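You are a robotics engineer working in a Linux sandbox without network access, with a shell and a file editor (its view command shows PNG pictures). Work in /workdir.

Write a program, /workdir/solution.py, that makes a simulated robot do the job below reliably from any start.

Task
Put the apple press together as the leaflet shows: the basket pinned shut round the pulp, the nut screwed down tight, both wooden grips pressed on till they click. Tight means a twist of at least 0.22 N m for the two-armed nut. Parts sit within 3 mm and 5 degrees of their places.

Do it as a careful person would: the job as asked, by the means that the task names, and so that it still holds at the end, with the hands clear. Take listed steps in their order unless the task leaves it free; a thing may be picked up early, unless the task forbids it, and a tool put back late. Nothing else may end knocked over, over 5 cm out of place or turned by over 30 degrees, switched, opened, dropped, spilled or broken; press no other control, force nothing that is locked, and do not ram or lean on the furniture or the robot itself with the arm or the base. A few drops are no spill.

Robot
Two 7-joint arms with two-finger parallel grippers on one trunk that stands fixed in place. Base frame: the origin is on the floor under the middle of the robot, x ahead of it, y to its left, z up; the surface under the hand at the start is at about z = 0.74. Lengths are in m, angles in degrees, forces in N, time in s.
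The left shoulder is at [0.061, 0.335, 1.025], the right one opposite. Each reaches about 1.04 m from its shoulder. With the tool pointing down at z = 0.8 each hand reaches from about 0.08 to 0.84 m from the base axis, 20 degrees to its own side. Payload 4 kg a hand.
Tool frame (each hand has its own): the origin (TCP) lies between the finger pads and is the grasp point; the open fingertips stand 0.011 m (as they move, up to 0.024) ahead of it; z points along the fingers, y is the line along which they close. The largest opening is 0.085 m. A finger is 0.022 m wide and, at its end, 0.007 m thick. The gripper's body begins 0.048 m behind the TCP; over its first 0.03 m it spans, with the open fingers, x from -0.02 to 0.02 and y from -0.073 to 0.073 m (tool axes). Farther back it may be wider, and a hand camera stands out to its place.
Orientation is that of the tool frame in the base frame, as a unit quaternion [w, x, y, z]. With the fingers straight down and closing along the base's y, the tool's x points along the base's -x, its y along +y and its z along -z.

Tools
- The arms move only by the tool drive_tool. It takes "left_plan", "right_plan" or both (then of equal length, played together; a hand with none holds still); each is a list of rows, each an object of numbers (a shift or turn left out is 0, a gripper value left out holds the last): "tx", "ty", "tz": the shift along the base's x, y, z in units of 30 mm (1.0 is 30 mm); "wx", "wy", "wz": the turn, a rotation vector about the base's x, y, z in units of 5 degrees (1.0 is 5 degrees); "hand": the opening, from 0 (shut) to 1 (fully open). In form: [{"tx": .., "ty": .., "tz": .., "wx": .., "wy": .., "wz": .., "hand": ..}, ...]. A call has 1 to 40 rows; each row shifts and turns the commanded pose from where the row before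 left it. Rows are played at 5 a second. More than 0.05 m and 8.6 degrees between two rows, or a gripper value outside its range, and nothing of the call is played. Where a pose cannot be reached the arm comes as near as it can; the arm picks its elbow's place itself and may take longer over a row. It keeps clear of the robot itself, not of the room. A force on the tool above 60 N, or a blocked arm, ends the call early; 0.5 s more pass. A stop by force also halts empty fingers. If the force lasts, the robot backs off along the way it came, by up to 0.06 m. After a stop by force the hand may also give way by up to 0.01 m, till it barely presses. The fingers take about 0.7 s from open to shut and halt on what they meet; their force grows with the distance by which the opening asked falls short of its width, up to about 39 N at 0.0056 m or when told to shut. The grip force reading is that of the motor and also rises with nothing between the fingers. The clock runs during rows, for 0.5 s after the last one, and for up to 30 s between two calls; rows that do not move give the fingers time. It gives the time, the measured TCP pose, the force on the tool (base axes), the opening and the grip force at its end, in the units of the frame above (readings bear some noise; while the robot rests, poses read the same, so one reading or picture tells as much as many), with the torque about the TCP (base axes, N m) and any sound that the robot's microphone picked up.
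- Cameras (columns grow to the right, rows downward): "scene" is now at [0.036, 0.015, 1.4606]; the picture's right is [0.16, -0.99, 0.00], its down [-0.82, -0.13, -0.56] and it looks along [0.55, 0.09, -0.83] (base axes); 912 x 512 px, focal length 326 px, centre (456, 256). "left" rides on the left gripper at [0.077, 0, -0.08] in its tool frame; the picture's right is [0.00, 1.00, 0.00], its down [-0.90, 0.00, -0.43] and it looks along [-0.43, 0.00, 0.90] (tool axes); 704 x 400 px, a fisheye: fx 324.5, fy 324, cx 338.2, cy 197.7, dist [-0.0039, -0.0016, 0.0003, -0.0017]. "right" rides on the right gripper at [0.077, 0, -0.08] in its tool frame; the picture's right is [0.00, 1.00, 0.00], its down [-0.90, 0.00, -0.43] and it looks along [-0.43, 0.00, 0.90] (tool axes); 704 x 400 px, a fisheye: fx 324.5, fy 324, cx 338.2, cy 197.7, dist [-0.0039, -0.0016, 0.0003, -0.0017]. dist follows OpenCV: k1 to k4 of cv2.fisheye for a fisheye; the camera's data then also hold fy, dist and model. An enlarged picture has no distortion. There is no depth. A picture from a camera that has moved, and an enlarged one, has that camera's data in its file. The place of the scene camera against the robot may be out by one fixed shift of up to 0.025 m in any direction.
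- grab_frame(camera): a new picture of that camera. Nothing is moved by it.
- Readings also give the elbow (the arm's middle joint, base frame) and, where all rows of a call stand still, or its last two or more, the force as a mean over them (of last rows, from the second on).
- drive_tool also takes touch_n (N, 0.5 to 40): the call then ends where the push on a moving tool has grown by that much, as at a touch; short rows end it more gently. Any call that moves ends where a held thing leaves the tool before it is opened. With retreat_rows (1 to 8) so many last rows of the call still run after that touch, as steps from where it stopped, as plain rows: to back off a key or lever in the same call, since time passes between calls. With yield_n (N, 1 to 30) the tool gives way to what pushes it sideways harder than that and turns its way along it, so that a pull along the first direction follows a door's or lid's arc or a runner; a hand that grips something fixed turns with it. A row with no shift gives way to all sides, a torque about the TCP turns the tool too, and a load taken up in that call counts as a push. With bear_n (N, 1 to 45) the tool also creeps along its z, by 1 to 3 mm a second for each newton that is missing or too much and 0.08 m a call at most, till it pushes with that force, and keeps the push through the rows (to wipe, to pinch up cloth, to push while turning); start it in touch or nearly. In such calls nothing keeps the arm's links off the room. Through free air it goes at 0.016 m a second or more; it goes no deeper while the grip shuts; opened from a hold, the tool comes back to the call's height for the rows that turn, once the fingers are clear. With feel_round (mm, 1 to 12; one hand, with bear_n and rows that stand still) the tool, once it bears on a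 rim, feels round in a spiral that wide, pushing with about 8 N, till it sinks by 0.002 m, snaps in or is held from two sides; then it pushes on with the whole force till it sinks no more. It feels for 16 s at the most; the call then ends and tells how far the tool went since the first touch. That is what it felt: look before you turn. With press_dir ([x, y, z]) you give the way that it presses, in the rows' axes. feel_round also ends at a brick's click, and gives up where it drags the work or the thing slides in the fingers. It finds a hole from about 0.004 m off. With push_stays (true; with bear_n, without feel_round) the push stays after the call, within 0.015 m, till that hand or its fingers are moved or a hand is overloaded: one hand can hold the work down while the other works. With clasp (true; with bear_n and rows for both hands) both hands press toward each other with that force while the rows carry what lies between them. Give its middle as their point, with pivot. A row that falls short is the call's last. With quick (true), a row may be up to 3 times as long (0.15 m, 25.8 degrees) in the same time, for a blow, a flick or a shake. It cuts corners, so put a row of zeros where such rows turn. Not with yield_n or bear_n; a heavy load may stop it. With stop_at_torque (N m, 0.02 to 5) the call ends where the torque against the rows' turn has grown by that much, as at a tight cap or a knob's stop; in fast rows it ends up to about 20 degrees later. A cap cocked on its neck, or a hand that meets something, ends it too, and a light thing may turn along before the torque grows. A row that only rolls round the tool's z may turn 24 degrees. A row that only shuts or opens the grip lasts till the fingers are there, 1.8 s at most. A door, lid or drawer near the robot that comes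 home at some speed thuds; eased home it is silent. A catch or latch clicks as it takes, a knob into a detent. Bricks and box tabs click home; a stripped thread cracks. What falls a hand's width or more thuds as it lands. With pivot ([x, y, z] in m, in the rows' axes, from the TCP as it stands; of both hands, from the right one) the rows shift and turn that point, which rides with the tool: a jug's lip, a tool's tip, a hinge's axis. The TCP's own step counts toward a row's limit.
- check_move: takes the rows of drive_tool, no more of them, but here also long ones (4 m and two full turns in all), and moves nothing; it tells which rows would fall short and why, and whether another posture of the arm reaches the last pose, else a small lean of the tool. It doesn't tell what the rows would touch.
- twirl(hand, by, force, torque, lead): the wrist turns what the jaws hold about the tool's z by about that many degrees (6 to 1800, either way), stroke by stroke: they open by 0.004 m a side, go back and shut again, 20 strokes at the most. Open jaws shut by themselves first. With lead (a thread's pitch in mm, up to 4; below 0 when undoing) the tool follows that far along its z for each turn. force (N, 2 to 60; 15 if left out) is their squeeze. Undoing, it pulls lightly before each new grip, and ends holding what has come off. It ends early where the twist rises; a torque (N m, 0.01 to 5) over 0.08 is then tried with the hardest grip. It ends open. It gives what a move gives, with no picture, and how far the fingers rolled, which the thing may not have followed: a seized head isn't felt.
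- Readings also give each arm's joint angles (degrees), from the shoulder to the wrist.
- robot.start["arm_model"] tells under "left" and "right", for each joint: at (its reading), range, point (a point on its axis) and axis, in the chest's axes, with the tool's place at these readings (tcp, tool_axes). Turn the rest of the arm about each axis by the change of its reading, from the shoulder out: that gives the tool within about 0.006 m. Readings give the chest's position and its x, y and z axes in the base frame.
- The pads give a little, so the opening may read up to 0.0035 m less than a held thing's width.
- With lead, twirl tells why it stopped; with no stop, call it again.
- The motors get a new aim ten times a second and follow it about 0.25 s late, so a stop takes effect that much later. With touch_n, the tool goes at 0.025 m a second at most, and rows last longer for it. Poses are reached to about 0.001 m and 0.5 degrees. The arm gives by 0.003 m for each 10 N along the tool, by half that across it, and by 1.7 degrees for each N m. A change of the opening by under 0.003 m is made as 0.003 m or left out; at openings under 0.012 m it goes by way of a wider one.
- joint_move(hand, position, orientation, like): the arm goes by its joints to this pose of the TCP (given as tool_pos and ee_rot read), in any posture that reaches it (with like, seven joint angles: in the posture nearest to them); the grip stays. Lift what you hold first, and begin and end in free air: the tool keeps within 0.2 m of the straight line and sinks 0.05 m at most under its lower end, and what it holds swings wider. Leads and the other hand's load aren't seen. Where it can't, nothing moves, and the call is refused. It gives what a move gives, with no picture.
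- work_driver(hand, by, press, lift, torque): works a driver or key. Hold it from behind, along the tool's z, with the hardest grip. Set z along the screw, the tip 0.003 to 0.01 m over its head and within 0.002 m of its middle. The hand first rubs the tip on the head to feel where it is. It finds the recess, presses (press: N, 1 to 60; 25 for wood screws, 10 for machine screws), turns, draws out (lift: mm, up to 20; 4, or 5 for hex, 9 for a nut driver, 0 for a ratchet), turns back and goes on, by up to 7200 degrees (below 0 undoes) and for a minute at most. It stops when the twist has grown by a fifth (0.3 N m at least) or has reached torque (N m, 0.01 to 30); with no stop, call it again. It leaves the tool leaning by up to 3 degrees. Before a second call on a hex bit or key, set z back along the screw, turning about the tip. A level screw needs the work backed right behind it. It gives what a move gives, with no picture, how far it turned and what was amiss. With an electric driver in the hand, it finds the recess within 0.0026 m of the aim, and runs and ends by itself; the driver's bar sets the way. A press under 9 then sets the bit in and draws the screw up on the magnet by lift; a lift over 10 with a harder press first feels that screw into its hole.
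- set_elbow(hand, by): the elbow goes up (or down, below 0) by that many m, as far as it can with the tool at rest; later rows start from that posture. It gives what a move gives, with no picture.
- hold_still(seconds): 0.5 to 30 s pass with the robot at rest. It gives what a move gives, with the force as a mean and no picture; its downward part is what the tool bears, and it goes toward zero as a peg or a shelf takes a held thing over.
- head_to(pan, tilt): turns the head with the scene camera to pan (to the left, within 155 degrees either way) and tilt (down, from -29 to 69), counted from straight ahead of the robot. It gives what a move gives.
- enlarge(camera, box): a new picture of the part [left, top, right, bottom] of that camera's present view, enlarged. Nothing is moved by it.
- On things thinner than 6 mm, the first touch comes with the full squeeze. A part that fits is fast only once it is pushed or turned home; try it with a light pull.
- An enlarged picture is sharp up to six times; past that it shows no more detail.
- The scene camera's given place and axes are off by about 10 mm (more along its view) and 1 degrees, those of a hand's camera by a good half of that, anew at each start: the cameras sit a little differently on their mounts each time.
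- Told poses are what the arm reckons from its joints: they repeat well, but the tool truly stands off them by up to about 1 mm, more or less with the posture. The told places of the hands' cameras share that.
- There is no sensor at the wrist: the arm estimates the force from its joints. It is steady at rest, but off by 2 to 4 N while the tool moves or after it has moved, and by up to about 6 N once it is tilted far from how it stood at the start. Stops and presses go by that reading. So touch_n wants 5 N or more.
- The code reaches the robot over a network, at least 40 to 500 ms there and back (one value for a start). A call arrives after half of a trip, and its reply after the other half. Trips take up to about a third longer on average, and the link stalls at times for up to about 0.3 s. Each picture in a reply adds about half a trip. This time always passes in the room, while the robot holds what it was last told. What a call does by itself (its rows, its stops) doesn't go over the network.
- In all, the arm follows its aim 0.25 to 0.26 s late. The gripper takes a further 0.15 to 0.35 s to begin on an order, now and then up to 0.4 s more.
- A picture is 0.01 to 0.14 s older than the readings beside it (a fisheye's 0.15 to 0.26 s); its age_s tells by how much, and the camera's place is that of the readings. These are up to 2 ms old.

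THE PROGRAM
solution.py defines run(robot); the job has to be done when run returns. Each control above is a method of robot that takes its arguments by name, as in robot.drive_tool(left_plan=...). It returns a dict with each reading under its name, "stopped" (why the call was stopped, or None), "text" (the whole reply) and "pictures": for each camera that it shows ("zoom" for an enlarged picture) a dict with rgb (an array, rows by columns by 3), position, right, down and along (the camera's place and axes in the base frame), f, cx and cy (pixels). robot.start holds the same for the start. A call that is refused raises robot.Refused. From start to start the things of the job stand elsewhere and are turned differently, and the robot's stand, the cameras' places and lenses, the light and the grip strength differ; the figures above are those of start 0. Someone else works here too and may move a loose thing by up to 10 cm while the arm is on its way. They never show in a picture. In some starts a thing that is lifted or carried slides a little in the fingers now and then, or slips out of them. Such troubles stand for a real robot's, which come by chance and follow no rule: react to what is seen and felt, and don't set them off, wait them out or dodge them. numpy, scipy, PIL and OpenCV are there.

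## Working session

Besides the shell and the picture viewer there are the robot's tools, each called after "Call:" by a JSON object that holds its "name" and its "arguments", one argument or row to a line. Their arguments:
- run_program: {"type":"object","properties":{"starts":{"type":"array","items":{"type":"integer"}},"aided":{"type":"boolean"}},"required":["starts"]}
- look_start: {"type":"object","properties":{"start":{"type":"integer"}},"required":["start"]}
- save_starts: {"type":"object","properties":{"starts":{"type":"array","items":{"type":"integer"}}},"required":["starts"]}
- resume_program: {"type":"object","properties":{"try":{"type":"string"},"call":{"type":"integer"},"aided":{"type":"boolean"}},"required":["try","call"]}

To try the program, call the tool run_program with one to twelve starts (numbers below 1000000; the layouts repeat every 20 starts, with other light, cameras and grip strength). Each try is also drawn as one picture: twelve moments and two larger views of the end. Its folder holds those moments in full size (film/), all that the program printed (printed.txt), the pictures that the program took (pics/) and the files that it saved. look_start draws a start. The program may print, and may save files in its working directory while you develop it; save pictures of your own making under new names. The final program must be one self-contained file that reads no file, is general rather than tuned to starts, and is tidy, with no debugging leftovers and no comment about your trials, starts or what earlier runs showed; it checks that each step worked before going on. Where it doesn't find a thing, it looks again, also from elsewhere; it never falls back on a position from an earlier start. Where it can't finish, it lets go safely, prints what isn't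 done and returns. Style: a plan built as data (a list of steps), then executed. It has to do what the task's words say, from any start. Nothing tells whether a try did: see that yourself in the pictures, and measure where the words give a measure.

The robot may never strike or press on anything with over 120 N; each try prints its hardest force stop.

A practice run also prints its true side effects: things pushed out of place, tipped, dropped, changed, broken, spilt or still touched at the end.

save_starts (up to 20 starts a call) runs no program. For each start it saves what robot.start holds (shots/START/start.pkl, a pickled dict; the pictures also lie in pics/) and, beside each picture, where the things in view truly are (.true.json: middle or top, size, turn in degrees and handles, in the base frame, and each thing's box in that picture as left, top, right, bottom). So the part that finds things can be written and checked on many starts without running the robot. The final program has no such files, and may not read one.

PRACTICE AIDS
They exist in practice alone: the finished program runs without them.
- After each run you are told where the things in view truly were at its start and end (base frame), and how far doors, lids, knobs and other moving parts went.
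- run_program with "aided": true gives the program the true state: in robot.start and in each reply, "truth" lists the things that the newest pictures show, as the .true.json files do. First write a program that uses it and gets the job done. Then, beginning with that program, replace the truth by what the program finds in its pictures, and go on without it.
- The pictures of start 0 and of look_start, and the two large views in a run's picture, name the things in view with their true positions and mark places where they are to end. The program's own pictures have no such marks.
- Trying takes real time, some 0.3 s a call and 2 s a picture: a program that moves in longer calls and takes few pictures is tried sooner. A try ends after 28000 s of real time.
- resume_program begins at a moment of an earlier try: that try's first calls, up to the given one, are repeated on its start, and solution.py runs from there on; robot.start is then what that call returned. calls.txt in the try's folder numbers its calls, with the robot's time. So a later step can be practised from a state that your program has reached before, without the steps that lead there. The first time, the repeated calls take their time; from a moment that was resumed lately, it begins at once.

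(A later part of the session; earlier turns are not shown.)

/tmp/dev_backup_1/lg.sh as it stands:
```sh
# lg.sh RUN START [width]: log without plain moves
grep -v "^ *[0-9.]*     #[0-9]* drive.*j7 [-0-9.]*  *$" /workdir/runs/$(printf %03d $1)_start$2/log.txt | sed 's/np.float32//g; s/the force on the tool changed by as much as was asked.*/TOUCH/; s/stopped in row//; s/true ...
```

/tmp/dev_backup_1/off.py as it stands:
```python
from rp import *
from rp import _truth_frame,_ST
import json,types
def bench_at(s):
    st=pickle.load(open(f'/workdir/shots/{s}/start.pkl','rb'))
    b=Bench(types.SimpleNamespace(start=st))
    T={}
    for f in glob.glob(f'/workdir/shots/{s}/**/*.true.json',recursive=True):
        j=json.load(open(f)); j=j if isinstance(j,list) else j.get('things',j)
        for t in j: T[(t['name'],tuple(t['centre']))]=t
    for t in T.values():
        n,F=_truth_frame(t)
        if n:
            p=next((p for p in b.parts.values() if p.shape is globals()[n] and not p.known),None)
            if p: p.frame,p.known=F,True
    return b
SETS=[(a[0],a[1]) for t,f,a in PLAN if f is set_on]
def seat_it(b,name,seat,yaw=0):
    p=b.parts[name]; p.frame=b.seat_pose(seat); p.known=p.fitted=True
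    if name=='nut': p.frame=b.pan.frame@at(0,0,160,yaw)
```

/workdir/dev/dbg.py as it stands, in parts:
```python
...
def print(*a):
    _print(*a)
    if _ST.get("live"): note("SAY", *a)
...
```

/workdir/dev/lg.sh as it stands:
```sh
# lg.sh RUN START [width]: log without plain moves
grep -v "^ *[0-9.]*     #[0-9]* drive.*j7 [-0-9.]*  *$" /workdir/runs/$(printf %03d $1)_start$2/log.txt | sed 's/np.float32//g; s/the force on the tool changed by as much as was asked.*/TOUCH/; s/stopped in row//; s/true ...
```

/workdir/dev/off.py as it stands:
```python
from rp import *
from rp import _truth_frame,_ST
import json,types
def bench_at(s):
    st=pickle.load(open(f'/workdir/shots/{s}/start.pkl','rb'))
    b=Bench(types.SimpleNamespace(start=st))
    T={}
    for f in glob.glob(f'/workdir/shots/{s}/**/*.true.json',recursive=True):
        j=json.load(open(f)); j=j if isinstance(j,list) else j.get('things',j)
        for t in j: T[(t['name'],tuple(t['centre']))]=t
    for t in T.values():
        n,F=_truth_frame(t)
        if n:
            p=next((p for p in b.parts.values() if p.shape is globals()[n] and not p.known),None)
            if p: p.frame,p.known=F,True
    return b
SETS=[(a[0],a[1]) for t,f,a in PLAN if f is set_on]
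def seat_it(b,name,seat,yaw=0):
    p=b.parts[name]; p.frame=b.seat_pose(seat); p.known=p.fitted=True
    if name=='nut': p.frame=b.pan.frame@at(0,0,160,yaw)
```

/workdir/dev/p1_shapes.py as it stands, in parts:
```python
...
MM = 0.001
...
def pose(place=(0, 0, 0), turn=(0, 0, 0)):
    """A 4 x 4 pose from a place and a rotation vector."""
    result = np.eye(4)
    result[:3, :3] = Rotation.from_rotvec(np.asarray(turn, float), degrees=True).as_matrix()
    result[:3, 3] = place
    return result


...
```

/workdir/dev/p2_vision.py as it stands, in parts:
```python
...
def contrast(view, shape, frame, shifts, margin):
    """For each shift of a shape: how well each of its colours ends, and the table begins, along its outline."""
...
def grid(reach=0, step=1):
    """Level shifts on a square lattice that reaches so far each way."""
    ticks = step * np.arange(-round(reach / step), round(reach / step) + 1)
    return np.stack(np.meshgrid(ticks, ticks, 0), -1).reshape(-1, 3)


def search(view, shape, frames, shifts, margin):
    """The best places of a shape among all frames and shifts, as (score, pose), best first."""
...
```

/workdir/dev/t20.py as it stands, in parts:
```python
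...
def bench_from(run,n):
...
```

View /tmp/a.png

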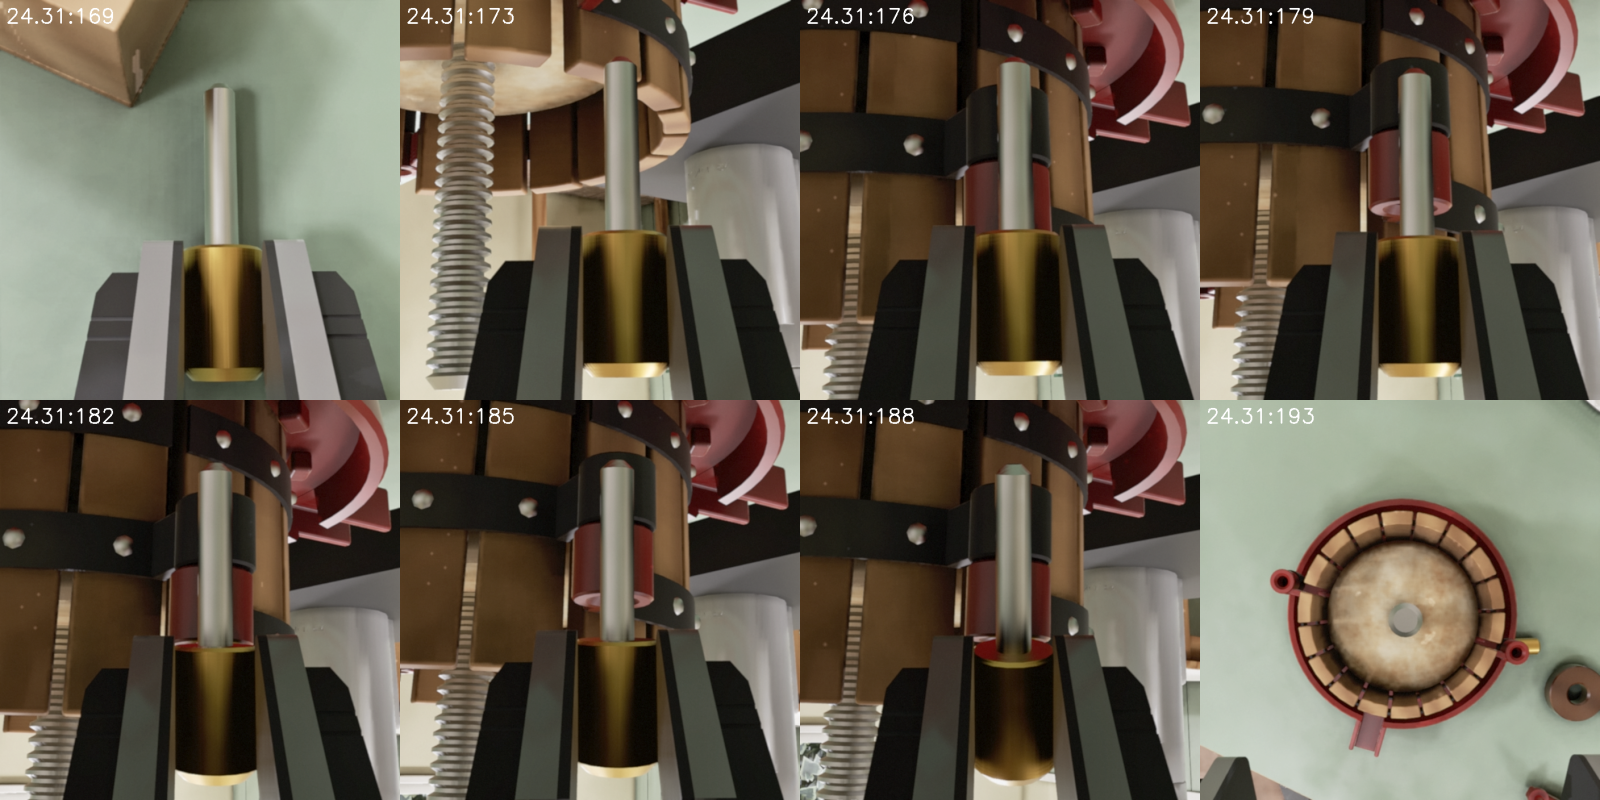

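```bash
cd /workdir/dev; cat > t23.py <<'EOF'
# colour contrast of parts at the 'sits' check
from t20 import *
import functools, rp, t20
t20.rec=functools.lru_cache(2)(t20.rec)
out={}
for run in sys.argv[1:]:
  for d in sorted(glob.glob(f'/workdir/runs/{int(run):03d}_start*')):
    s=d.split('start')[1]; L=open(d+'/log.txt').read().split('\n')
    for i,l in enumerate(L):
        m=re.search(r'> sits (.*) (True|False)',l)
        if not m: continue
        F=[]; j=i-1
        while (f:=re.search(r'fit #(\d+) (\w+) q ([\d.]+) \[(.*?)\] yaw ([-\d.]+) tilt ([\d.]+).*?(?:true-err \[(.*?)\]|$)',L[j])) and f[2]!='PAN': F.append(f); j-=1
        if not F: continue
        f=max(F,key=lambda f:float(f[3])); n=int(f[1])
        try: b,v,T=bench_from(f'{run}.{s}',n)
        except Exception as e: print('skip',d,e); continue
        p=b.parts[m[1]]; fr=pose(np.array(f[4].split(),float)/1000,Z*float(f[5]))
        c=contrast(v,p.shape,fr,grid(),.7*p.kind.margin*MM)[0]
        e=np.linalg.norm(np.array(f[7].split(),float)) if f[7] else -1
        out.setdefault(f[2],[]).append((c,float(f[3]),m[2],round(e,1),f'{run}.{s}:{n}'))
for k,v in out.items():
    v.sort(); good=[x for x in v if 0<=x[3]<5]
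    print(k,len(v),'good n',len(good),'c: min %.2f p10 %.2f med %.2f'%tuple(np.percentile([x[0] for x in good],[0,10,50])),'q: min %.2f p10 %.2f med %.2f'%tuple(np.percentile([x[1] for x in good],[0,10,50])))
    print('   low',[('%.2f'%x[0],*x[1:]) for x in good[:3]])
    print('   bad',[('%.2f'%x[0],*x[1:]) for x in v if x not in good])
EOF
time python t23.py 17 18 20 24
```

```text
skip /workdir/runs/017_start1 [Errno 2] No such file or directory: '/workdir/runs/017_start1/states.pkl'
skip /workdir/runs/017_start1 [Errno 2] No such file or directory: '/workdir/runs/017_start1/states.pkl'
skip /workdir/runs/017_start1 [Errno 2] No such file or directory: '/workdir/runs/017_start1/states.pkl'
skip /workdir/runs/017_start1 [Errno 2] No such file or directory: '/workdir/runs/017_start1/states.pkl'
skip /workdir/runs/017_start1 [Errno 2] No such file or directory: '/workdir/runs/017_start1/states.pkl'
skip /workdir/runs/017_start1 [Errno 2] No such file or directory: '/workdir/runs/017_start1/states.pkl'
skip /workdir/runs/017_start1 [Errno 2] No such file or directory: '/workdir/runs/017_start1/states.pkl'
skip /workdir/runs/017_start1 [Errno 2] No such file or directory: '/workdir/runs/017_start1/states.pkl'
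skip /workdir/runs/017_start1 [Errno 2] No such file or directory: '/workdir/runs/017_start1/states.pkl'
skip /workdir/runs/017_start1 [Errno 2] No such file or directory: '/workdir/runs/017_start1/states.pkl'
skip /workdir/runs/017_start1 [Errno 2] No such file or directory: '/workdir/runs/017_start1/states.pkl'
skip /workdir/runs/017_start14 [Errno 2] No such file or directory: '/workdir/runs/017_start14/states.pkl'
skip /workdir/runs/017_start14 [Errno 2] No such file or directory: '/workdir/runs/017_start14/states.pkl'
skip /workdir/runs/017_start14 [Errno 2] No such file or directory: '/workdir/runs/017_start14/states.pkl'
skip /workdir/runs/017_start14 [Errno 2] No such file or directory: '/workdir/runs/017_start14/states.pkl'
skip /workdir/runs/017_start14 [Errno 2] No such file or directory: '/workdir/runs/017_start14/states.pkl'
skip /workdir/runs/017_start14 [Errno 2] No such file or directory: '/workdir/runs/017_start14/states.pkl'
skip /workdir/runs/017_start14 [Errno 2] No such file or directory: '/workdir/runs/017_start14/states.pkl'
skip /workdir/runs/017_start14 [Errno 2] No such file or directory: '/workdir/runs/017_start14/states.pkl'
skip /workdir/runs/017_start14 [Errno 2] No such file or directory: '/workdir/runs/017_start14/states.pkl'
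skip /workdir/runs/017_start14 [Errno 2] No such file or directory: '/workdir/runs/017_start14/states.pkl'
skip /workdir/runs/017_start14 [Errno 2] No such file or directory: '/workdir/runs/017_start14/states.pkl'
skip /workdir/runs/017_start15 [Errno 2] No such file or directory: '/workdir/runs/017_start15/states.pkl'
skip /workdir/runs/017_start15 [Errno 2] No such file or directory: '/workdir/runs/017_start15/states.pkl'
skip /workdir/runs/017_start15 [Errno 2] No such file or directory: '/workdir/runs/017_start15/states.pkl'
skip /workdir/runs/017_start15 [Errno 2] No such file or directory: '/workdir/runs/017_start15/states.pkl'
skip /workdir/runs/017_start15 [Errno 2] No such file or directory: '/workdir/runs/017_start15/states.pkl'
skip /workdir/runs/017_start15 [Errno 2] No such file or directory: '/workdir/runs/017_start15/states.pkl'
skip /workdir/runs/017_start15 [Errno 2] No such file or directory: '/workdir/runs/017_start15/states.pkl'
skip /workdir/runs/017_start15 [Errno 2] No such file or directory: '/workdir/runs/017_start15/states.pkl'
skip /workdir/runs/017_start15 [Errno 2] No such file or directory: '/workdir/runs/017_start15/states.pkl'
skip /workdir/runs/017_start15 [Errno 2] No such file or directory: '/workdir/runs/017_start15/states.pkl'
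skip /workdir/runs/017_start15 [Errno 2] No such file or directory: '/workdir/runs/017_start15/states.pkl'
skip /workdir/runs/017_start16 [Errno 2] No such file or directory: '/workdir/runs/017_start16/states.pkl'
skip /workdir/runs/017_start16 [Errno 2] No such file or directory: '/workdir/runs/017_start16/states.pkl'
skip /workdir/runs/017_start16 [Errno 2] No such file or directory: '/workdir/runs/017_start16/states.pkl'
skip /workdir/runs/017_start16 [Errno 2] No such file or directory: '/workdir/runs/017_start16/states.pkl'
skip /workdir/runs/017_start16 [Errno 2] No such file or directory: '/workdir/runs/017_start16/states.pkl'
skip /workdir/runs/017_start16 [Errno 2] No such file or directory: '/workdir/runs/017_start16/states.pkl'
skip /workdir/runs/017_start16 [Errno 2] No such file or directory: '/workdir/runs/017_start16/states.pkl'
skip /workdir/runs/017_start16 [Errno 2] No such file or directory: '/workdir/runs/017_start16/states.pkl'
skip /workdir/runs/017_start16 [Errno 2] No such file or directory: '/workdir/runs/017_start16/states.pkl'
skip /workdir/runs/017_start16 [Errno 2] No such file or directory: '/workdir/runs/017_start16/states.pkl'
skip /workdir/runs/017_start16 [Errno 2] No such file or directory: '/workdir/runs/017_start16/states.pkl'
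skip /workdir/runs/017_start17 [Errno 2] No such file or directory: '/workdir/runs/017_start17/states.pkl'
skip /workdir/runs/017_start17 [Errno 2] No such file or directory: '/workdir/runs/017_start17/states.pkl'
skip /workdir/runs/017_start17 [Errno 2] No such file or directory: '/workdir/runs/017_start17/states.pkl'
skip /workdir/runs/017_start17 [Errno 2] No such file or directory: '/workdir/runs/017_start17/states.pkl'
skip /workdir/runs/017_start17 [Errno 2] No such file or directory: '/workdir/runs/017_start17/states.pkl'
skip /workdir/runs/017_start17 [Errno 2] No such file or directory: '/workdir/runs/017_start17/states.pkl'
skip /workdir/runs/017_start17 [Errno 2] No such file or directory: '/workdir/runs/017_start17/states.pkl'
skip /workdir/runs/017_start17 [Errno 2] No such file or directory: '/workdir/runs/017_start17/states.pkl'
skip /workdir/runs/017_start17 [Errno 2] No such file or directory: '/workdir/runs/017_start17/states.pkl'
skip /workdir/runs/017_start18 [Errno 2] No such file or directory: '/workdir/runs/017_start18/states.pkl'
skip /workdir/runs/017_start18 [Errno 2] No such file or directory: '/workdir/runs/017_start18/states.pkl'
skip /workdir/runs/017_start18 [Errno 2] No such file or directory: '/workdir/runs/017_start18/states.pkl'
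skip /workdir/runs/017_start18 [Errno 2] No such file or directory: '/workdir/runs/017_start18/states.pkl'
skip /workdir/runs/017_start18 [Errno 2] No such file or directory: '/workdir/runs/017_start18/states.pkl'
skip /workdir/runs/017_start18 [Errno 2] No such file or directory: '/workdir/runs/017_start18/states.pkl'
skip /workdir/runs/017_start18 [Errno 2] No such file or directory: '/workdir/runs/017_start18/states.pkl'
skip /workdir/runs/017_start18 [Errno 2] No such file or directory: '/workdir/runs/017_start18/states.pkl'
skip /workdir/runs/017_start18 [Errno 2] No such file or directory: '/workdir/runs/017_start18/states.pkl'
skip /workdir/runs/017_start18 [Errno 2] No such file or directory: '/workdir/runs/017_start18/states.pkl'
skip /workdir/runs/017_start18 [Errno 2] No such file or directory: '/workdir/runs/017_start18/states.pkl'
skip /workdir/runs/017_start19 [Errno 2] No such file or directory: '/workdir/runs/017_start19/states.pkl'
skip /workdir/runs/017_start19 [Errno 2] No such file or directory: '/workdir/runs/017_start19/states.pkl'
skip /workdir/runs/017_start19 [Errno 2] No such file or directory: '/workdir/runs/017_start19/states.pkl'
skip /workdir/runs/017_start19 [Errno 2] No such file or directory: '/workdir/runs/017_start19/states.pkl'
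skip /workdir/runs/017_start19 [Errno 2] No such file or directory: '/workdir/runs/017_start19/states.pkl'
skip /workdir/runs/017_start19 [Errno 2] No such file or directory: '/workdir/runs/017_start19/states.pkl'
skip /workdir/runs/017_start19 [Errno 2] No such file or directory: '/workdir/runs/017_start19/states.pkl'
skip /workdir/runs/017_start19 [Errno 2] No such file or directory: '/workdir/runs/017_start19/states.pkl'
skip /workdir/runs/017_start19 [Errno 2] No such file or directory: '/workdir/runs/017_start19/states.pkl'
skip /workdir/runs/017_start19 [Errno 2] No such file or directory: '/workdir/runs/017_start19/states.pkl'
skip /workdir/runs/017_start19 [Errno 2] No such file or directory: '/workdir/runs/017_start19/states.pkl'
skip /workdir/runs/017_start2 [Errno 2] No such file or directory: '/workdir/runs/017_start2/states.pkl'
skip /workdir/runs/017_start2 [Errno 2] No such file or directory: '/workdir/runs/017_start2/states.pkl'
skip /workdir/runs/017_start2 [Errno 2] No such file or directory: '/workdir/runs/017_start2/states.pkl'
skip /workdir/runs/017_start2 [Errno 2] No such file or directory: '/workdir/runs/017_start2/states.pkl'
skip /workdir/runs/017_start2 [Errno 2] No such file or directory: '/workdir/runs/017_start2/states.pkl'
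skip /workdir/runs/017_start2 [Errno 2] No such file or directory: '/workdir/runs/017_start2/states.pkl'
skip /workdir/runs/017_start2 [Errno 2] No such file or directory: '/workdir/runs/017_start2/states.pkl'
skip /workdir/runs/017_start2 [Errno 2] No such file or directory: '/workdir/runs/017_start2/states.pkl'
skip /workdir/runs/017_start2 [Errno 2] No such file or directory: '/workdir/runs/017_start2/states.pkl'
skip /workdir/runs/017_start2 [Errno 2] No such file or directory: '/workdir/runs/017_start2/states.pkl'
skip /workdir/runs/017_start2 [Errno 2] No such file or directory: '/workdir/runs/017_start2/states.pkl'
skip /workdir/runs/017_start3 [Errno 2] No such file or directory: '/workdir/runs/017_start3/states.pkl'
skip /workdir/runs/017_start3 [Errno 2] No such file or directory: '/workdir/runs/017_start3/states.pkl'
skip /workdir/runs/017_start3 [Errno 2] No such file or directory: '/workdir/runs/017_start3/states.pkl'
skip /workdir/runs/017_start3 [Errno 2] No such file or directory: '/workdir/runs/017_start3/states.pkl'
skip /workdir/runs/017_start3 [Errno 2] No such file or directory: '/workdir/runs/017_start3/states.pkl'
skip /workdir/runs/017_start3 [Errno 2] No such file or directory: '/workdir/runs/017_start3/states.pkl'
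skip /workdir/runs/017_start3 [Errno 2] No such file or directory: '/workdir/runs/017_start3/states.pkl'
skip /workdir/runs/017_start3 [Errno 2] No such file or directory: '/workdir/runs/017_start3/states.pkl'
skip /workdir/runs/017_start3 [Errno 2] No such file or directory: '/workdir/runs/017_start3/states.pkl'
skip /workdir/runs/017_start3 [Errno 2] No such file or directory: '/workdir/runs/017_start3/states.pkl'
skip /workdir/runs/017_start3 [Errno 2] No such file or directory: '/workdir/runs/017_start3/states.pkl'
skip /workdir/runs/017_start4 [Errno 2] No such file or directory: '/workdir/runs/017_start4/states.pkl'
skip /workdir/runs/017_start4 [Errno 2] No such file or directory: '/workdir/runs/017_start4/states.pkl'
skip /workdir/runs/017_start4 [Errno 2] No such file or directory: '/workdir/runs/017_start4/states.pkl'
skip /workdir/runs/017_start4 [Errno 2] No such file or directory: '/workdir/runs/017_start4/states.pkl'
skip /workdir/runs/017_start5 [Errno 2] No such file or directory: '/workdir/runs/017_start5/states.pkl'
skip /workdir/runs/017_start5 [Errno 2] No such file or directory: '/workdir/runs/017_start5/states.pkl'
skip /workdir/runs/017_start5 [Errno 2] No such file or directory: '/workdir/runs/017_start5/states.pkl'
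skip /workdir/runs/017_start5 [Errno 2] No such file or directory: '/workdir/runs/017_start5/states.pkl'
skip /workdir/runs/017_start5 [Errno 2] No such file or directory: '/workdir/runs/017_start5/states.pkl'
skip /workdir/runs/017_start5 [Errno 2] No such file or directory: '/workdir/runs/017_start5/states.pkl'
skip /workdir/runs/017_start5 [Errno 2] No such file or directory: '/workdir/runs/017_start5/states.pkl'
skip /workdir/runs/017_start5 [Errno 2] No such file or directory: '/workdir/runs/017_start5/states.pkl'
skip /workdir/runs/017_start5 [Errno 2] No such file or directory: '/workdir/runs/017_start5/states.pkl'
skip /workdir/runs/017_start5 [Errno 2] No such file or directory: '/workdir/runs/017_start5/states.pkl'
skip /workdir/runs/017_start5 [Errno 2] No such file or directory: '/workdir/runs/017_start5/states.pkl'
skip /workdir/runs/017_start7 [Errno 2] No such file or directory: '/workdir/runs/017_start7/states.pkl'
skip /workdir/runs/017_start7 [Errno 2] No such file or directory: '/workdir/runs/017_start7/states.pkl'
skip /workdir/runs/017_start7 [Errno 2] No such file or directory: '/workdir/runs/017_start7/states.pkl'
skip /workdir/runs/017_start7 [Errno 2] No such file or directory: '/workdir/runs/017_start7/states.pkl'
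skip /workdir/runs/017_start7 [Errno 2] No such file or directory: '/workdir/runs/017_start7/states.pkl'
skip /workdir/runs/017_start7 [Errno 2] No such file or directory: '/workdir/runs/017_start7/states.pkl'
skip /workdir/runs/017_start7 [Errno 2] No such file or directory: '/workdir/runs/017_start7/states.pkl'
skip /workdir/runs/017_start7 [Errno 2] No such file or directory: '/workdir/runs/017_start7/states.pkl'
skip /workdir/runs/017_start7 [Errno 2] No such file or directory: '/workdir/runs/017_start7/states.pkl'
skip /workdir/runs/017_start7 [Errno 2] No such file or directory: '/workdir/runs/017_start7/states.pkl'
skip /workdir/runs/017_start7 [Errno 2] No such file or directory: '/workdir/runs/017_start7/states.pkl'
BLACK_HALF 32 good n 32 c: min 0.42 p10 0.43 med 0.47 q: min 0.90 p10 0.91 med 0.93
   low [('0.42', 0.9, 'True', np.float64(2.1), '24.29:95'), ('0.43', 0.92, 'True', np.float64(2.8), '20.1:89'), ('0.43', 0.92, 'True', np.float64(1.8), '18.29:82')]
   bad []
RED_HALF 30 good n 30 c: min 0.33 p10 0.40 med 0.42 q: min 0.84 p10 0.90 med 0.92
   low [('0.33', 0.94, 'True', np.float64(3.2), '20.6:91'), ('0.38', 0.94, 'True', np.float64(1.6), '18.22:96'), ('0.38', 0.92, 'True', np.float64(0.7), '18.29:116')]
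   bad []
PIN 47 good n 35 c: min 0.33 p10 0.50 med 0.69 q: min 0.92 p10 0.93 med 0.96
   low [('0.33', 0.92, 'True', np.float64(4.9), '18.26:144'), ('0.49', 0.99, 'True', np.float64(4.2), '24.26:135'), ('0.50', 0.95, 'True', np.float64(3.5), '20.6:111')]
   bad [('0.04', 0.49, 'False', np.float64(80.4), '18.22:143'), ('0.04', 0.58, 'True', np.float64(75.2), '24.31:193'), ('0.36', 0.94, 'True', np.float64(5.3), '20.8:129'), ('0.37', 0.83, 'True', np.float64(5.3), '24.35:154'), ('0.47', 0.93, 'True', np.float64(5.4), '20.5:132'), ('0.47', 0.96, 'True', np.float64(10.5), '20.10:128'), ('0.48', 0.95, 'True', np.float64(10.0), '20.5:113'), ('0.52', 0.98, 'True', np.float64(5.3), '20.11:137'), ('0.52', 0.97, 'True', np.float64(10.3), '20.11:118'), ('0.58', 0.97, 'True', np.float64(9.8), '24.26:178'), ('0.66', 0.93, 'True', np.float64(10.0), '24.23:221'), ('0.70', 0.99, 'True', np.float64(8.0), '24.24:155')]
DISC 22 good n 22 c: min 0.20 p10 0.24 med 0.28 q: min 0.98 p10 0.99 med 1.00
   low [('0.20', 1.0, 'True', np.float64(2.2), '18.33:170'), ('0.24', 1.0, 'True', np.float64(3.0), '24.34:210'), ('0.24', 0.99, 'True', np.float64(1.7), '24.31:253')]
   bad []
SPACER 34 good n 33 c: min 0.16 p10 0.21 med 0.24 q: min 0.71 p10 0.78 med 0.81
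   low [('0.16', 0.8, 'True', np.float64(1.3), '24.29:300'), ('0.18', 0.84, 'True', np.float64(2.5), '20.11:195'), ('0.21', 0.84, 'True', np.float64(1.5), '20.9:205')]
   bad [('0.21', 0.75, 'True', np.float64(7.3), '24.31:300')]
WASHER 17 good n 16 c: min 0.40 p10 0.40 med 0.43 q: min 0.96 p10 0.98 med 1.00
   low [('0.40', 1.0, 'True', np.float64(4.3), '24.29:343'), ('0.40', 0.97, 'True', np.float64(2.9), '24.21:361'), ('0.40', 0.99, 'True', np.float64(3.2), '24.36:407')]
   bad [('0.46', 1.0, 'True', np.float64(5.2), '24.28:281')]
NUT 16 good n 16 c: min 0.29 p10 0.32 med 0.37 q: min 0.89 p10 0.91 med 0.92
   low [('0.29', 0.94, 'True', np.float64(1.8), '18.30:332'), ('0.32', 0.91, 'True', np.float64(1.5), '24.23:408'), ('0.32', 0.93, 'True', np.float64(2.8), '24.25:424')]
   bad []
GRIP 30 good n 27 c: min 0.67 p10 0.70 med 0.80 q: min 0.80 p10 0.83 med 0.86
   low [('0.67', 0.84, 'True', np.float64(3.2), '24.26:529'), ('0.68', 0.87, 'True', np.float64(3.0), '18.30:536'), ('0.68', 0.84, 'True', np.float64(2.3), '24.28:495')]
   bad [('0.03', 0.27, 'False', np.float64(221.8), '18.33:405'), ('0.03', 0.0, 'False', np.float64(170.0), '20.10:252'), ('0.04', 0.71, 'False', np.float64(166.8), '20.10:246')]
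real	0m31.743s
user	0m27.486s
sys	0m3.423s
```

```bash
cd /workdir; sh dev/lg.sh 24 23 200 | grep -v "  fit #" | awk '/set_on \(.second grip/{f=1} f' | grep -v "evidence.* 0.00 q" | head -120
```

```text
1259.7 STEP set_on ('second grip',) 0 call 543
1259.7   > plan second grip ('right', 'pitch 25', 'wrist 67', 'strain 0.07') cpu 0.2
1271.6   > evidence second grip 0.95 q 0.97 score 0.98 share 1.00 tilt 0 [ 541. -207.  761.]  cpu 0.0
1276.7     #549 drive r [ 540.5 -214.   776.9] yaw -98.4 lean 25.0 F [-0.4, -0.2, -1.7] w 0.0443 j7 41.1 {'touch_n': 6} 
1278.4   > see_load True [-2.98 -6.8  38.67] cpu 0.2
1280.6 CHAOS second grip row 19 [536. -20. 982.] r 119
1286.5       TRUTH wooden grip [613. -20. 761.] tilt 180 yaw 14.0 foot 0.74
1286.5     #553 drive r [ 532.    40.8 1005.4] yaw -120.1 lean 24.3 F [-0.2, 0.6, -0.9] w 0.0 j7 -1.9  ['heard: thud']
1286.5 SAY Setback: the second grip slipped out of the fingers.
1286.5 STEP set_on ('second grip',) 1 call 553
1290.9   > evidence second grip 0.85 q 0.89 score 0.95 share 1.00 tilt 179 [614. -21. 761.] {'doubt': 0.15} cpu 0.0
1290.9   > evidence second grip 0.81 q 0.85 score 0.95 share 1.00 tilt 179 [614. -21. 761.] {'doubt': 0.15} cpu 0.0
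1302.0   > evidence second grip 0.83 q 0.85 score 0.98 share 1.00 tilt 179 [614. -20. 761.]  cpu 0.0
1302.0   > inspect second grip True [614.45 -19.9  761.01] tilt 179 cpu 3.1
1302.0   > plan second grip None cpu 0.0
1302.0   > plan second grip ('right', 'pitch 135', 'wrist -97', 'strain 0.28') cpu 0.2
1314.6   > evidence second grip 0.49 q 0.87 score 0.57 share 1.00 tilt 178 [613. -18. 761.]  cpu 0.0
1319.5     #569 drive r [619.5 -32.5 765.7] yaw 113.1 lean 46.8 F [0.9, -0.2, -2.0] w 0.044 j7 -72.1 {'touch_n': 6} 
1321.5   > see_load True [ -3.47 -14.8   15.96] cpu 0.1
1328.7     #574 drive r [624.5 -95.8 766.8] yaw 104.7 lean 44.5 F [-0.7, 0.6, 0.5] w 0.0232 j7 -73.4 {'touch_n': 6} [" 10 (right hand): TOUCH
1330.0       TRUTH wooden grip [621. -83. 761.] tilt 180 yaw 5.0 foot 0.74
1338.8   > evidence second grip 0.85 q 0.91 score 0.93 share 1.00 tilt 179 [622. -84. 758.] {'doubt': 0.15} cpu 0.0
1338.8   > evidence second grip 0.85 q 0.90 score 0.94 share 1.00 tilt 179 [622. -84. 758.] {'doubt': 0.15} cpu 0.0
1338.8   > evidence second grip 0.84 q 0.90 score 0.93 share 1.00 tilt 179 [622. -84. 759.] {'doubt': 0.15} cpu 0.0
1338.8   > evidence second grip 0.83 q 0.88 score 0.94 share 1.00 tilt 179 [622. -84. 759.] {'doubt': 0.15} cpu 0.0
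1338.8   > evidence second grip 0.10 q 0.65 score 0.16 share 1.00 tilt 0 [768. -45. 761.] {'doubt': 0.15} cpu 0.0
1338.8   > evidence second grip 0.89 q 0.95 score 0.93 share 1.00 tilt 180 [622. -84. 759.] {'doubt': 0.15} cpu 0.0
1338.8   > evidence second grip 0.14 q 0.68 score 0.20 share 1.00 tilt 175 [768. -42. 761.] {'doubt': 0.15} cpu 0.0
1351.9   > evidence second grip 0.85 q 0.89 score 0.96 share 1.00 tilt 179 [622. -84. 760.]  cpu 0.0
1351.9   > inspect second grip True [621.62 -83.54 760.07] tilt 179 cpu 3.0
1351.9   > plan second grip None cpu 0.0
1351.9   > plan second grip ('right', 'pitch 135', 'wrist 46', 'strain 0.03') cpu 0.2
1361.7   > evidence second grip 0.91 q 0.94 score 0.97 share 1.00 tilt 179 [622. -83. 760.]  cpu 0.0
1366.6     #596 drive r [616.7 -97.6 766.2] yaw -109.1 lean 46.2 F [-1.9, -1.8, -2.9] w 0.044 j7 32.5 {'touch_n': 6} 
1368.4   > see_load True [  4.96 -14.25  16.63] cpu 0.2
1375.0     #601 drive r [615.3 -93.2 766.7] yaw -104.7 lean 45.6 F [-1.0, 0.5, -1.2] w 0.0232 j7 38.2 {'touch_n': 6} [" 10 (right hand): TOUCH
1376.3       TRUTH wooden grip [619. -79. 761.] tilt 180 yaw 9.0 foot 0.74
1384.0   > evidence second grip 0.90 q 0.97 score 0.93 share 1.00 tilt 179 [620. -80. 758.] {'doubt': 0.15} cpu 0.0
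1384.0   > evidence second grip 0.91 q 0.97 score 0.94 share 1.00 tilt 180 [620. -80. 758.] {'doubt': 0.15} cpu 0.0
1384.0   > evidence second grip 0.92 q 0.98 score 0.94 share 1.00 tilt 180 [620. -80. 758.] {'doubt': 0.15} cpu 0.0
1384.0   > evidence second grip 0.92 q 0.98 score 0.94 share 1.00 tilt 180 [620. -80. 758.] {'doubt': 0.15} cpu 0.0
1384.0   > evidence second grip 0.92 q 0.98 score 0.94 share 1.00 tilt 179 [620. -80. 758.] {'doubt': 0.15} cpu 0.0
1396.6   > evidence second grip 0.86 q 0.88 score 0.98 share 1.00 tilt 179 [620. -79. 760.]  cpu 0.0
1396.6   > inspect second grip True [619.81 -79.36 760.19] tilt 179 cpu 3.1
1396.6   > plan second grip None cpu 0.0
1396.6   > plan second grip ('right', 'pitch 135', 'wrist -95', 'strain 0.23') cpu 0.2
1406.4   > evidence second grip 0.58 q 0.88 score 0.66 share 1.00 tilt 178 [619. -77. 761.]  cpu 0.0
1411.6     #623 drive r [623.3 -91.4 766. ] yaw 107.4 lean 47.3 F [0.6, -0.6, -2.1] w 0.0443 j7 -76.1 {'touch_n': 6} 
1412.9   > see_load True [ -2.93 -11.93  15.22] cpu 0.2
1419.7     #628 drive r [622.1 -91.7 766.5] yaw 105.7 lean 45.4 F [0.9, -0.1, -1.5] w 0.0232 j7 -77.0 {'touch_n': 6} [" 11 (right hand): TOUCH
1422.6 SAY Setback: the fingers can't get at the second grip.
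1422.6 STEP set_on ('second grip',) 2 call 630
1430.1   > evidence second grip 0.91 q 0.97 score 0.94 share 1.00 tilt 179 [620. -81. 758.] {'doubt': 0.15} cpu 0.0
1430.1   > evidence second grip 0.86 q 0.92 score 0.93 share 1.00 tilt 179 [620. -81. 758.] {'doubt': 0.15} cpu 0.0
1430.1   > evidence second grip 0.91 q 0.97 score 0.94 share 1.00 tilt 179 [620. -81. 758.] {'doubt': 0.15} cpu 0.0
1430.1   > evidence second grip 0.89 q 0.95 score 0.93 share 1.00 tilt 179 [620. -81. 758.] {'doubt': 0.15} cpu 0.0
1430.1   > evidence second grip 0.17 q 0.72 score 0.23 share 1.00 tilt 0 [768. -44. 761.] {'doubt': 0.15} cpu 0.0
1430.1   > evidence second grip 0.88 q 0.95 score 0.93 share 1.00 tilt 179 [620. -81. 758.] {'doubt': 0.15} cpu 0.0
1430.1   > evidence second grip 0.15 q 0.66 score 0.23 share 1.00 tilt 175 [768. -42. 761.] {'doubt': 0.15} cpu 0.0
1444.8   > evidence second grip 0.85 q 0.89 score 0.96 share 1.00 tilt 179 [621. -80. 761.]  cpu 0.0
1444.8   > inspect second grip True [620.55 -79.84 760.71] tilt 179 cpu 3.2
1444.8   > plan second grip None cpu 0.0
1444.8   > plan second grip ('right', 'pitch 135', 'wrist 48', 'strain 0.03') cpu 0.2
1454.2   > evidence second grip 0.93 q 0.95 score 0.98 share 1.00 tilt 179 [620. -80. 760.]  cpu 0.0
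1459.3     #650 drive r [615.6 -93.1 766.6] yaw -108.1 lean 46.1 F [-2.1, 1.4, -0.9] w 0.0443 j7 32.6 {'touch_n': 6} 
1461.2   > see_load True [  4.53 -12.92  16.01] cpu 0.2
1468.0     #655 drive r [616.4 -92.3 767. ] yaw -105.3 lean 45.0 F [-2.1, 0.0, -0.2] w 0.0236 j7 36.3 {'touch_n': 6} [" 10 (right hand): TOUCH
1476.4   > evidence second grip 0.90 q 0.97 score 0.94 share 1.00 tilt 179 [621. -80. 759.] {'doubt': 0.15} cpu 0.0
1476.4   > evidence second grip 0.87 q 0.92 score 0.94 share 1.00 tilt 180 [621. -80. 759.] {'doubt': 0.15} cpu 0.0
1476.4   > evidence second grip 0.89 q 0.95 score 0.94 share 1.00 tilt 179 [621. -80. 758.] {'doubt': 0.15} cpu 0.0
1476.4   > evidence second grip 0.90 q 0.97 score 0.93 share 1.00 tilt 179 [621. -80. 758.] {'doubt': 0.15} cpu 0.0
1476.4   > evidence second grip 0.92 q 0.97 score 0.94 share 1.00 tilt 179 [621. -80. 758.] {'doubt': 0.15} cpu 0.0
1476.4   > evidence second grip 0.10 q 0.63 score 0.16 share 1.00 tilt 0 [768. -45. 761.] {'doubt': 0.15} cpu 0.0
1476.4   > evidence second grip 0.15 q 0.63 score 0.24 share 1.00 tilt 0 [763. -61. 761.] {'doubt': 0.15} cpu 0.0
1491.1   > evidence second grip 0.83 q 0.85 score 0.98 share 1.00 tilt 179 [621. -80. 760.]  cpu 0.0
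1491.1   > inspect second grip True [621.25 -79.89 760.41] tilt 179 cpu 4.7
1491.1   > plan second grip None cpu 0.1
1491.1   > plan second grip ('right', 'pitch 135', 'wrist -40', 'strain 0.03') cpu 0.3
1502.7   > evidence second grip 0.90 q 0.94 score 0.96 share 1.00 tilt 179 [621. -80. 760.]  cpu 0.0
1507.7     #677 drive r [606.8 -76.5 765.6] yaw 164.5 lean 46.2 F [0.1, 0.0, 0.6] w 0.0437 j7 -53.6 {'touch_n': 6} 
1509.6   > see_load True [13.9   3.86 16.76] cpu 0.2
1516.3     #682 drive r [605.8 -75.3 765.6] yaw 165.0 lean 45.8 F [-0.6, -0.8, -0.8] w 0.0236 j7 -52.9 {'touch_n': 6} [" 10 (right hand): TOUCH
1525.1   > evidence second grip 0.90 q 0.96 score 0.94 share 1.00 tilt 179 [620. -80. 758.] {'doubt': 0.15} cpu 0.0
1525.1   > evidence second grip 0.92 q 0.98 score 0.94 share 1.00 tilt 179 [620. -80. 758.] {'doubt': 0.15} cpu 0.0
1525.1   > evidence second grip 0.93 q 0.99 score 0.94 share 1.00 tilt 180 [620. -80. 758.] {'doubt': 0.15} cpu 0.0
1525.1   > evidence second grip 0.87 q 0.93 score 0.93 share 1.00 tilt 179 [620. -80. 759.] {'doubt': 0.15} cpu 0.0
1525.1   > evidence second grip 0.91 q 0.97 score 0.94 share 1.00 tilt 179 [620. -80. 758.] {'doubt': 0.15} cpu 0.0
1525.1   > evidence second grip 0.12 q 0.63 score 0.19 share 1.00 tilt 92 [777. -55. 752.] {'doubt': 0.15} cpu 0.0
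1538.8   > evidence second grip 0.82 q 0.86 score 0.96 share 1.00 tilt 179 [620. -80. 761.]  cpu 0.0
1538.8   > inspect second grip True [620.   -79.72 760.68] tilt 179 cpu 3.8
1538.8   > plan second grip None cpu 0.0
1538.8   > plan second grip ('right', 'pitch 135', 'wrist -98', 'strain 0.23') cpu 0.2
1548.9   > evidence second grip 0.59 q 0.85 score 0.70 share 1.00 tilt 178 [619. -77. 760.]  cpu 0.0
1554.1     #704 drive r [623.9 -90.3 765.7] yaw 107.9 lean 47.8 F [-0.6, 0.6, -2.2] w 0.044 j7 -45.6 {'touch_n': 6} 
1556.0   > see_load True [ -2.2  -12.45  15.59] cpu 0.2
1562.7     #709 drive r [622.4 -92.5 767.1] yaw 106.3 lean 44.5 F [-1.0, -1.0, -1.2] w 0.0232 j7 -44.6 {'touch_n': 6} [" 10 (right hand): TOUCH
1565.4 SAY Setback: the fingers can't get at the second grip.
1565.4 STEP set_on ('second grip',) 3 call 711
1572.3   > evidence second grip 0.87 q 0.92 score 0.94 share 1.00 tilt 179 [621. -83. 758.] {'doubt': 0.15} cpu 0.0
1572.3   > evidence second grip 0.87 q 0.93 score 0.94 share 1.00 tilt 179 [621. -83. 758.] {'doubt': 0.15} cpu 0.0
1572.3   > evidence second grip 0.87 q 0.93 score 0.93 share 1.00 tilt 179 [621. -83. 758.] {'doubt': 0.15} cpu 0.0
1572.3   > evidence second grip 0.90 q 0.96 score 0.94 share 1.00 tilt 179 [621. -83. 758.] {'doubt': 0.15} cpu 0.0
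1572.3   > evidence second grip 0.15 q 0.62 score 0.24 share 1.00 tilt 0 [766. -43. 761.] {'doubt': 0.15} cpu 0.0
1572.3   > evidence second grip 0.85 q 0.91 score 0.93 share 1.00 tilt 179 [621. -83. 758.] {'doubt': 0.15} cpu 0.0
1585.2   > evidence second grip 0.83 q 0.86 score 0.97 share 1.00 tilt 179 [621. -82. 761.]  cpu 0.0
1585.2   > inspect second grip True [620.86 -81.79 760.57] tilt 179 cpu 3.1
1585.2   > plan second grip None cpu 0.0
1585.2   > plan second grip ('right', 'pitch 135', 'wrist 32', 'strain 0.03') cpu 0.2
1593.2   > evidence second grip 0.88 q 0.91 score 0.97 share 1.00 tilt 179 [621. -82. 761.]  cpu 0.0
1597.9     #731 drive r [613. -94. 766.] yaw -124.0 lean 46.1 F [-1.6, 0.1, -2.6] w 0.044 j7 107.8 {'touch_n': 6} 
1599.8   > see_load True [  8.14 -12.    16.77] cpu 0.2
1606.4     #736 drive r [612.5 -91.5 766. ] yaw -120.0 lean 45.4 F [-1.2, 0.8, 0.0] w 0.0232 j7 108.1 {'touch_n': 6} [" 10 (right hand): TOUCH
1615.1   > evidence second grip 0.91 q 0.97 score 0.94 share 1.00 tilt 179 [620. -80. 758.] {'doubt': 0.15} cpu 0.0
1615.1   > evidence second grip 0.91 q 0.97 score 0.94 share 1.00 tilt 179 [620. -80. 758.] {'doubt': 0.15} cpu 0.0
1615.1   > evidence second grip 0.90 q 0.96 score 0.94 share 1.00 tilt 179 [620. -80. 758.] {'doubt': 0.15} cpu 0.0
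1615.1   > evidence second grip 0.90 q 0.96 score 0.94 share 1.00 tilt 179 [620. -80. 759.] {'doubt': 0.15} cpu 0.0
1615.1   > evidence second grip 0.89 q 0.95 score 0.94 share 1.00 tilt 180 [620. -80. 759.] {'doubt': 0.15} cpu 0.0
1615.1   > evidence second grip 0.19 q 0.66 score 0.29 share 1.00 tilt 0 [767. -42. 761.] {'doubt': 0.15} cpu 0.0
1615.1   > evidence second grip 0.15 q 0.64 score 0.24 share 1.00 tilt 0 [766. -60. 761.] {'doubt': 0.15} cpu 0.0
1628.7   > evidence second grip 0.87 q 0.90 score 0.97 share 1.00 tilt 179 [620. -79. 760.]  cpu 0.0
```

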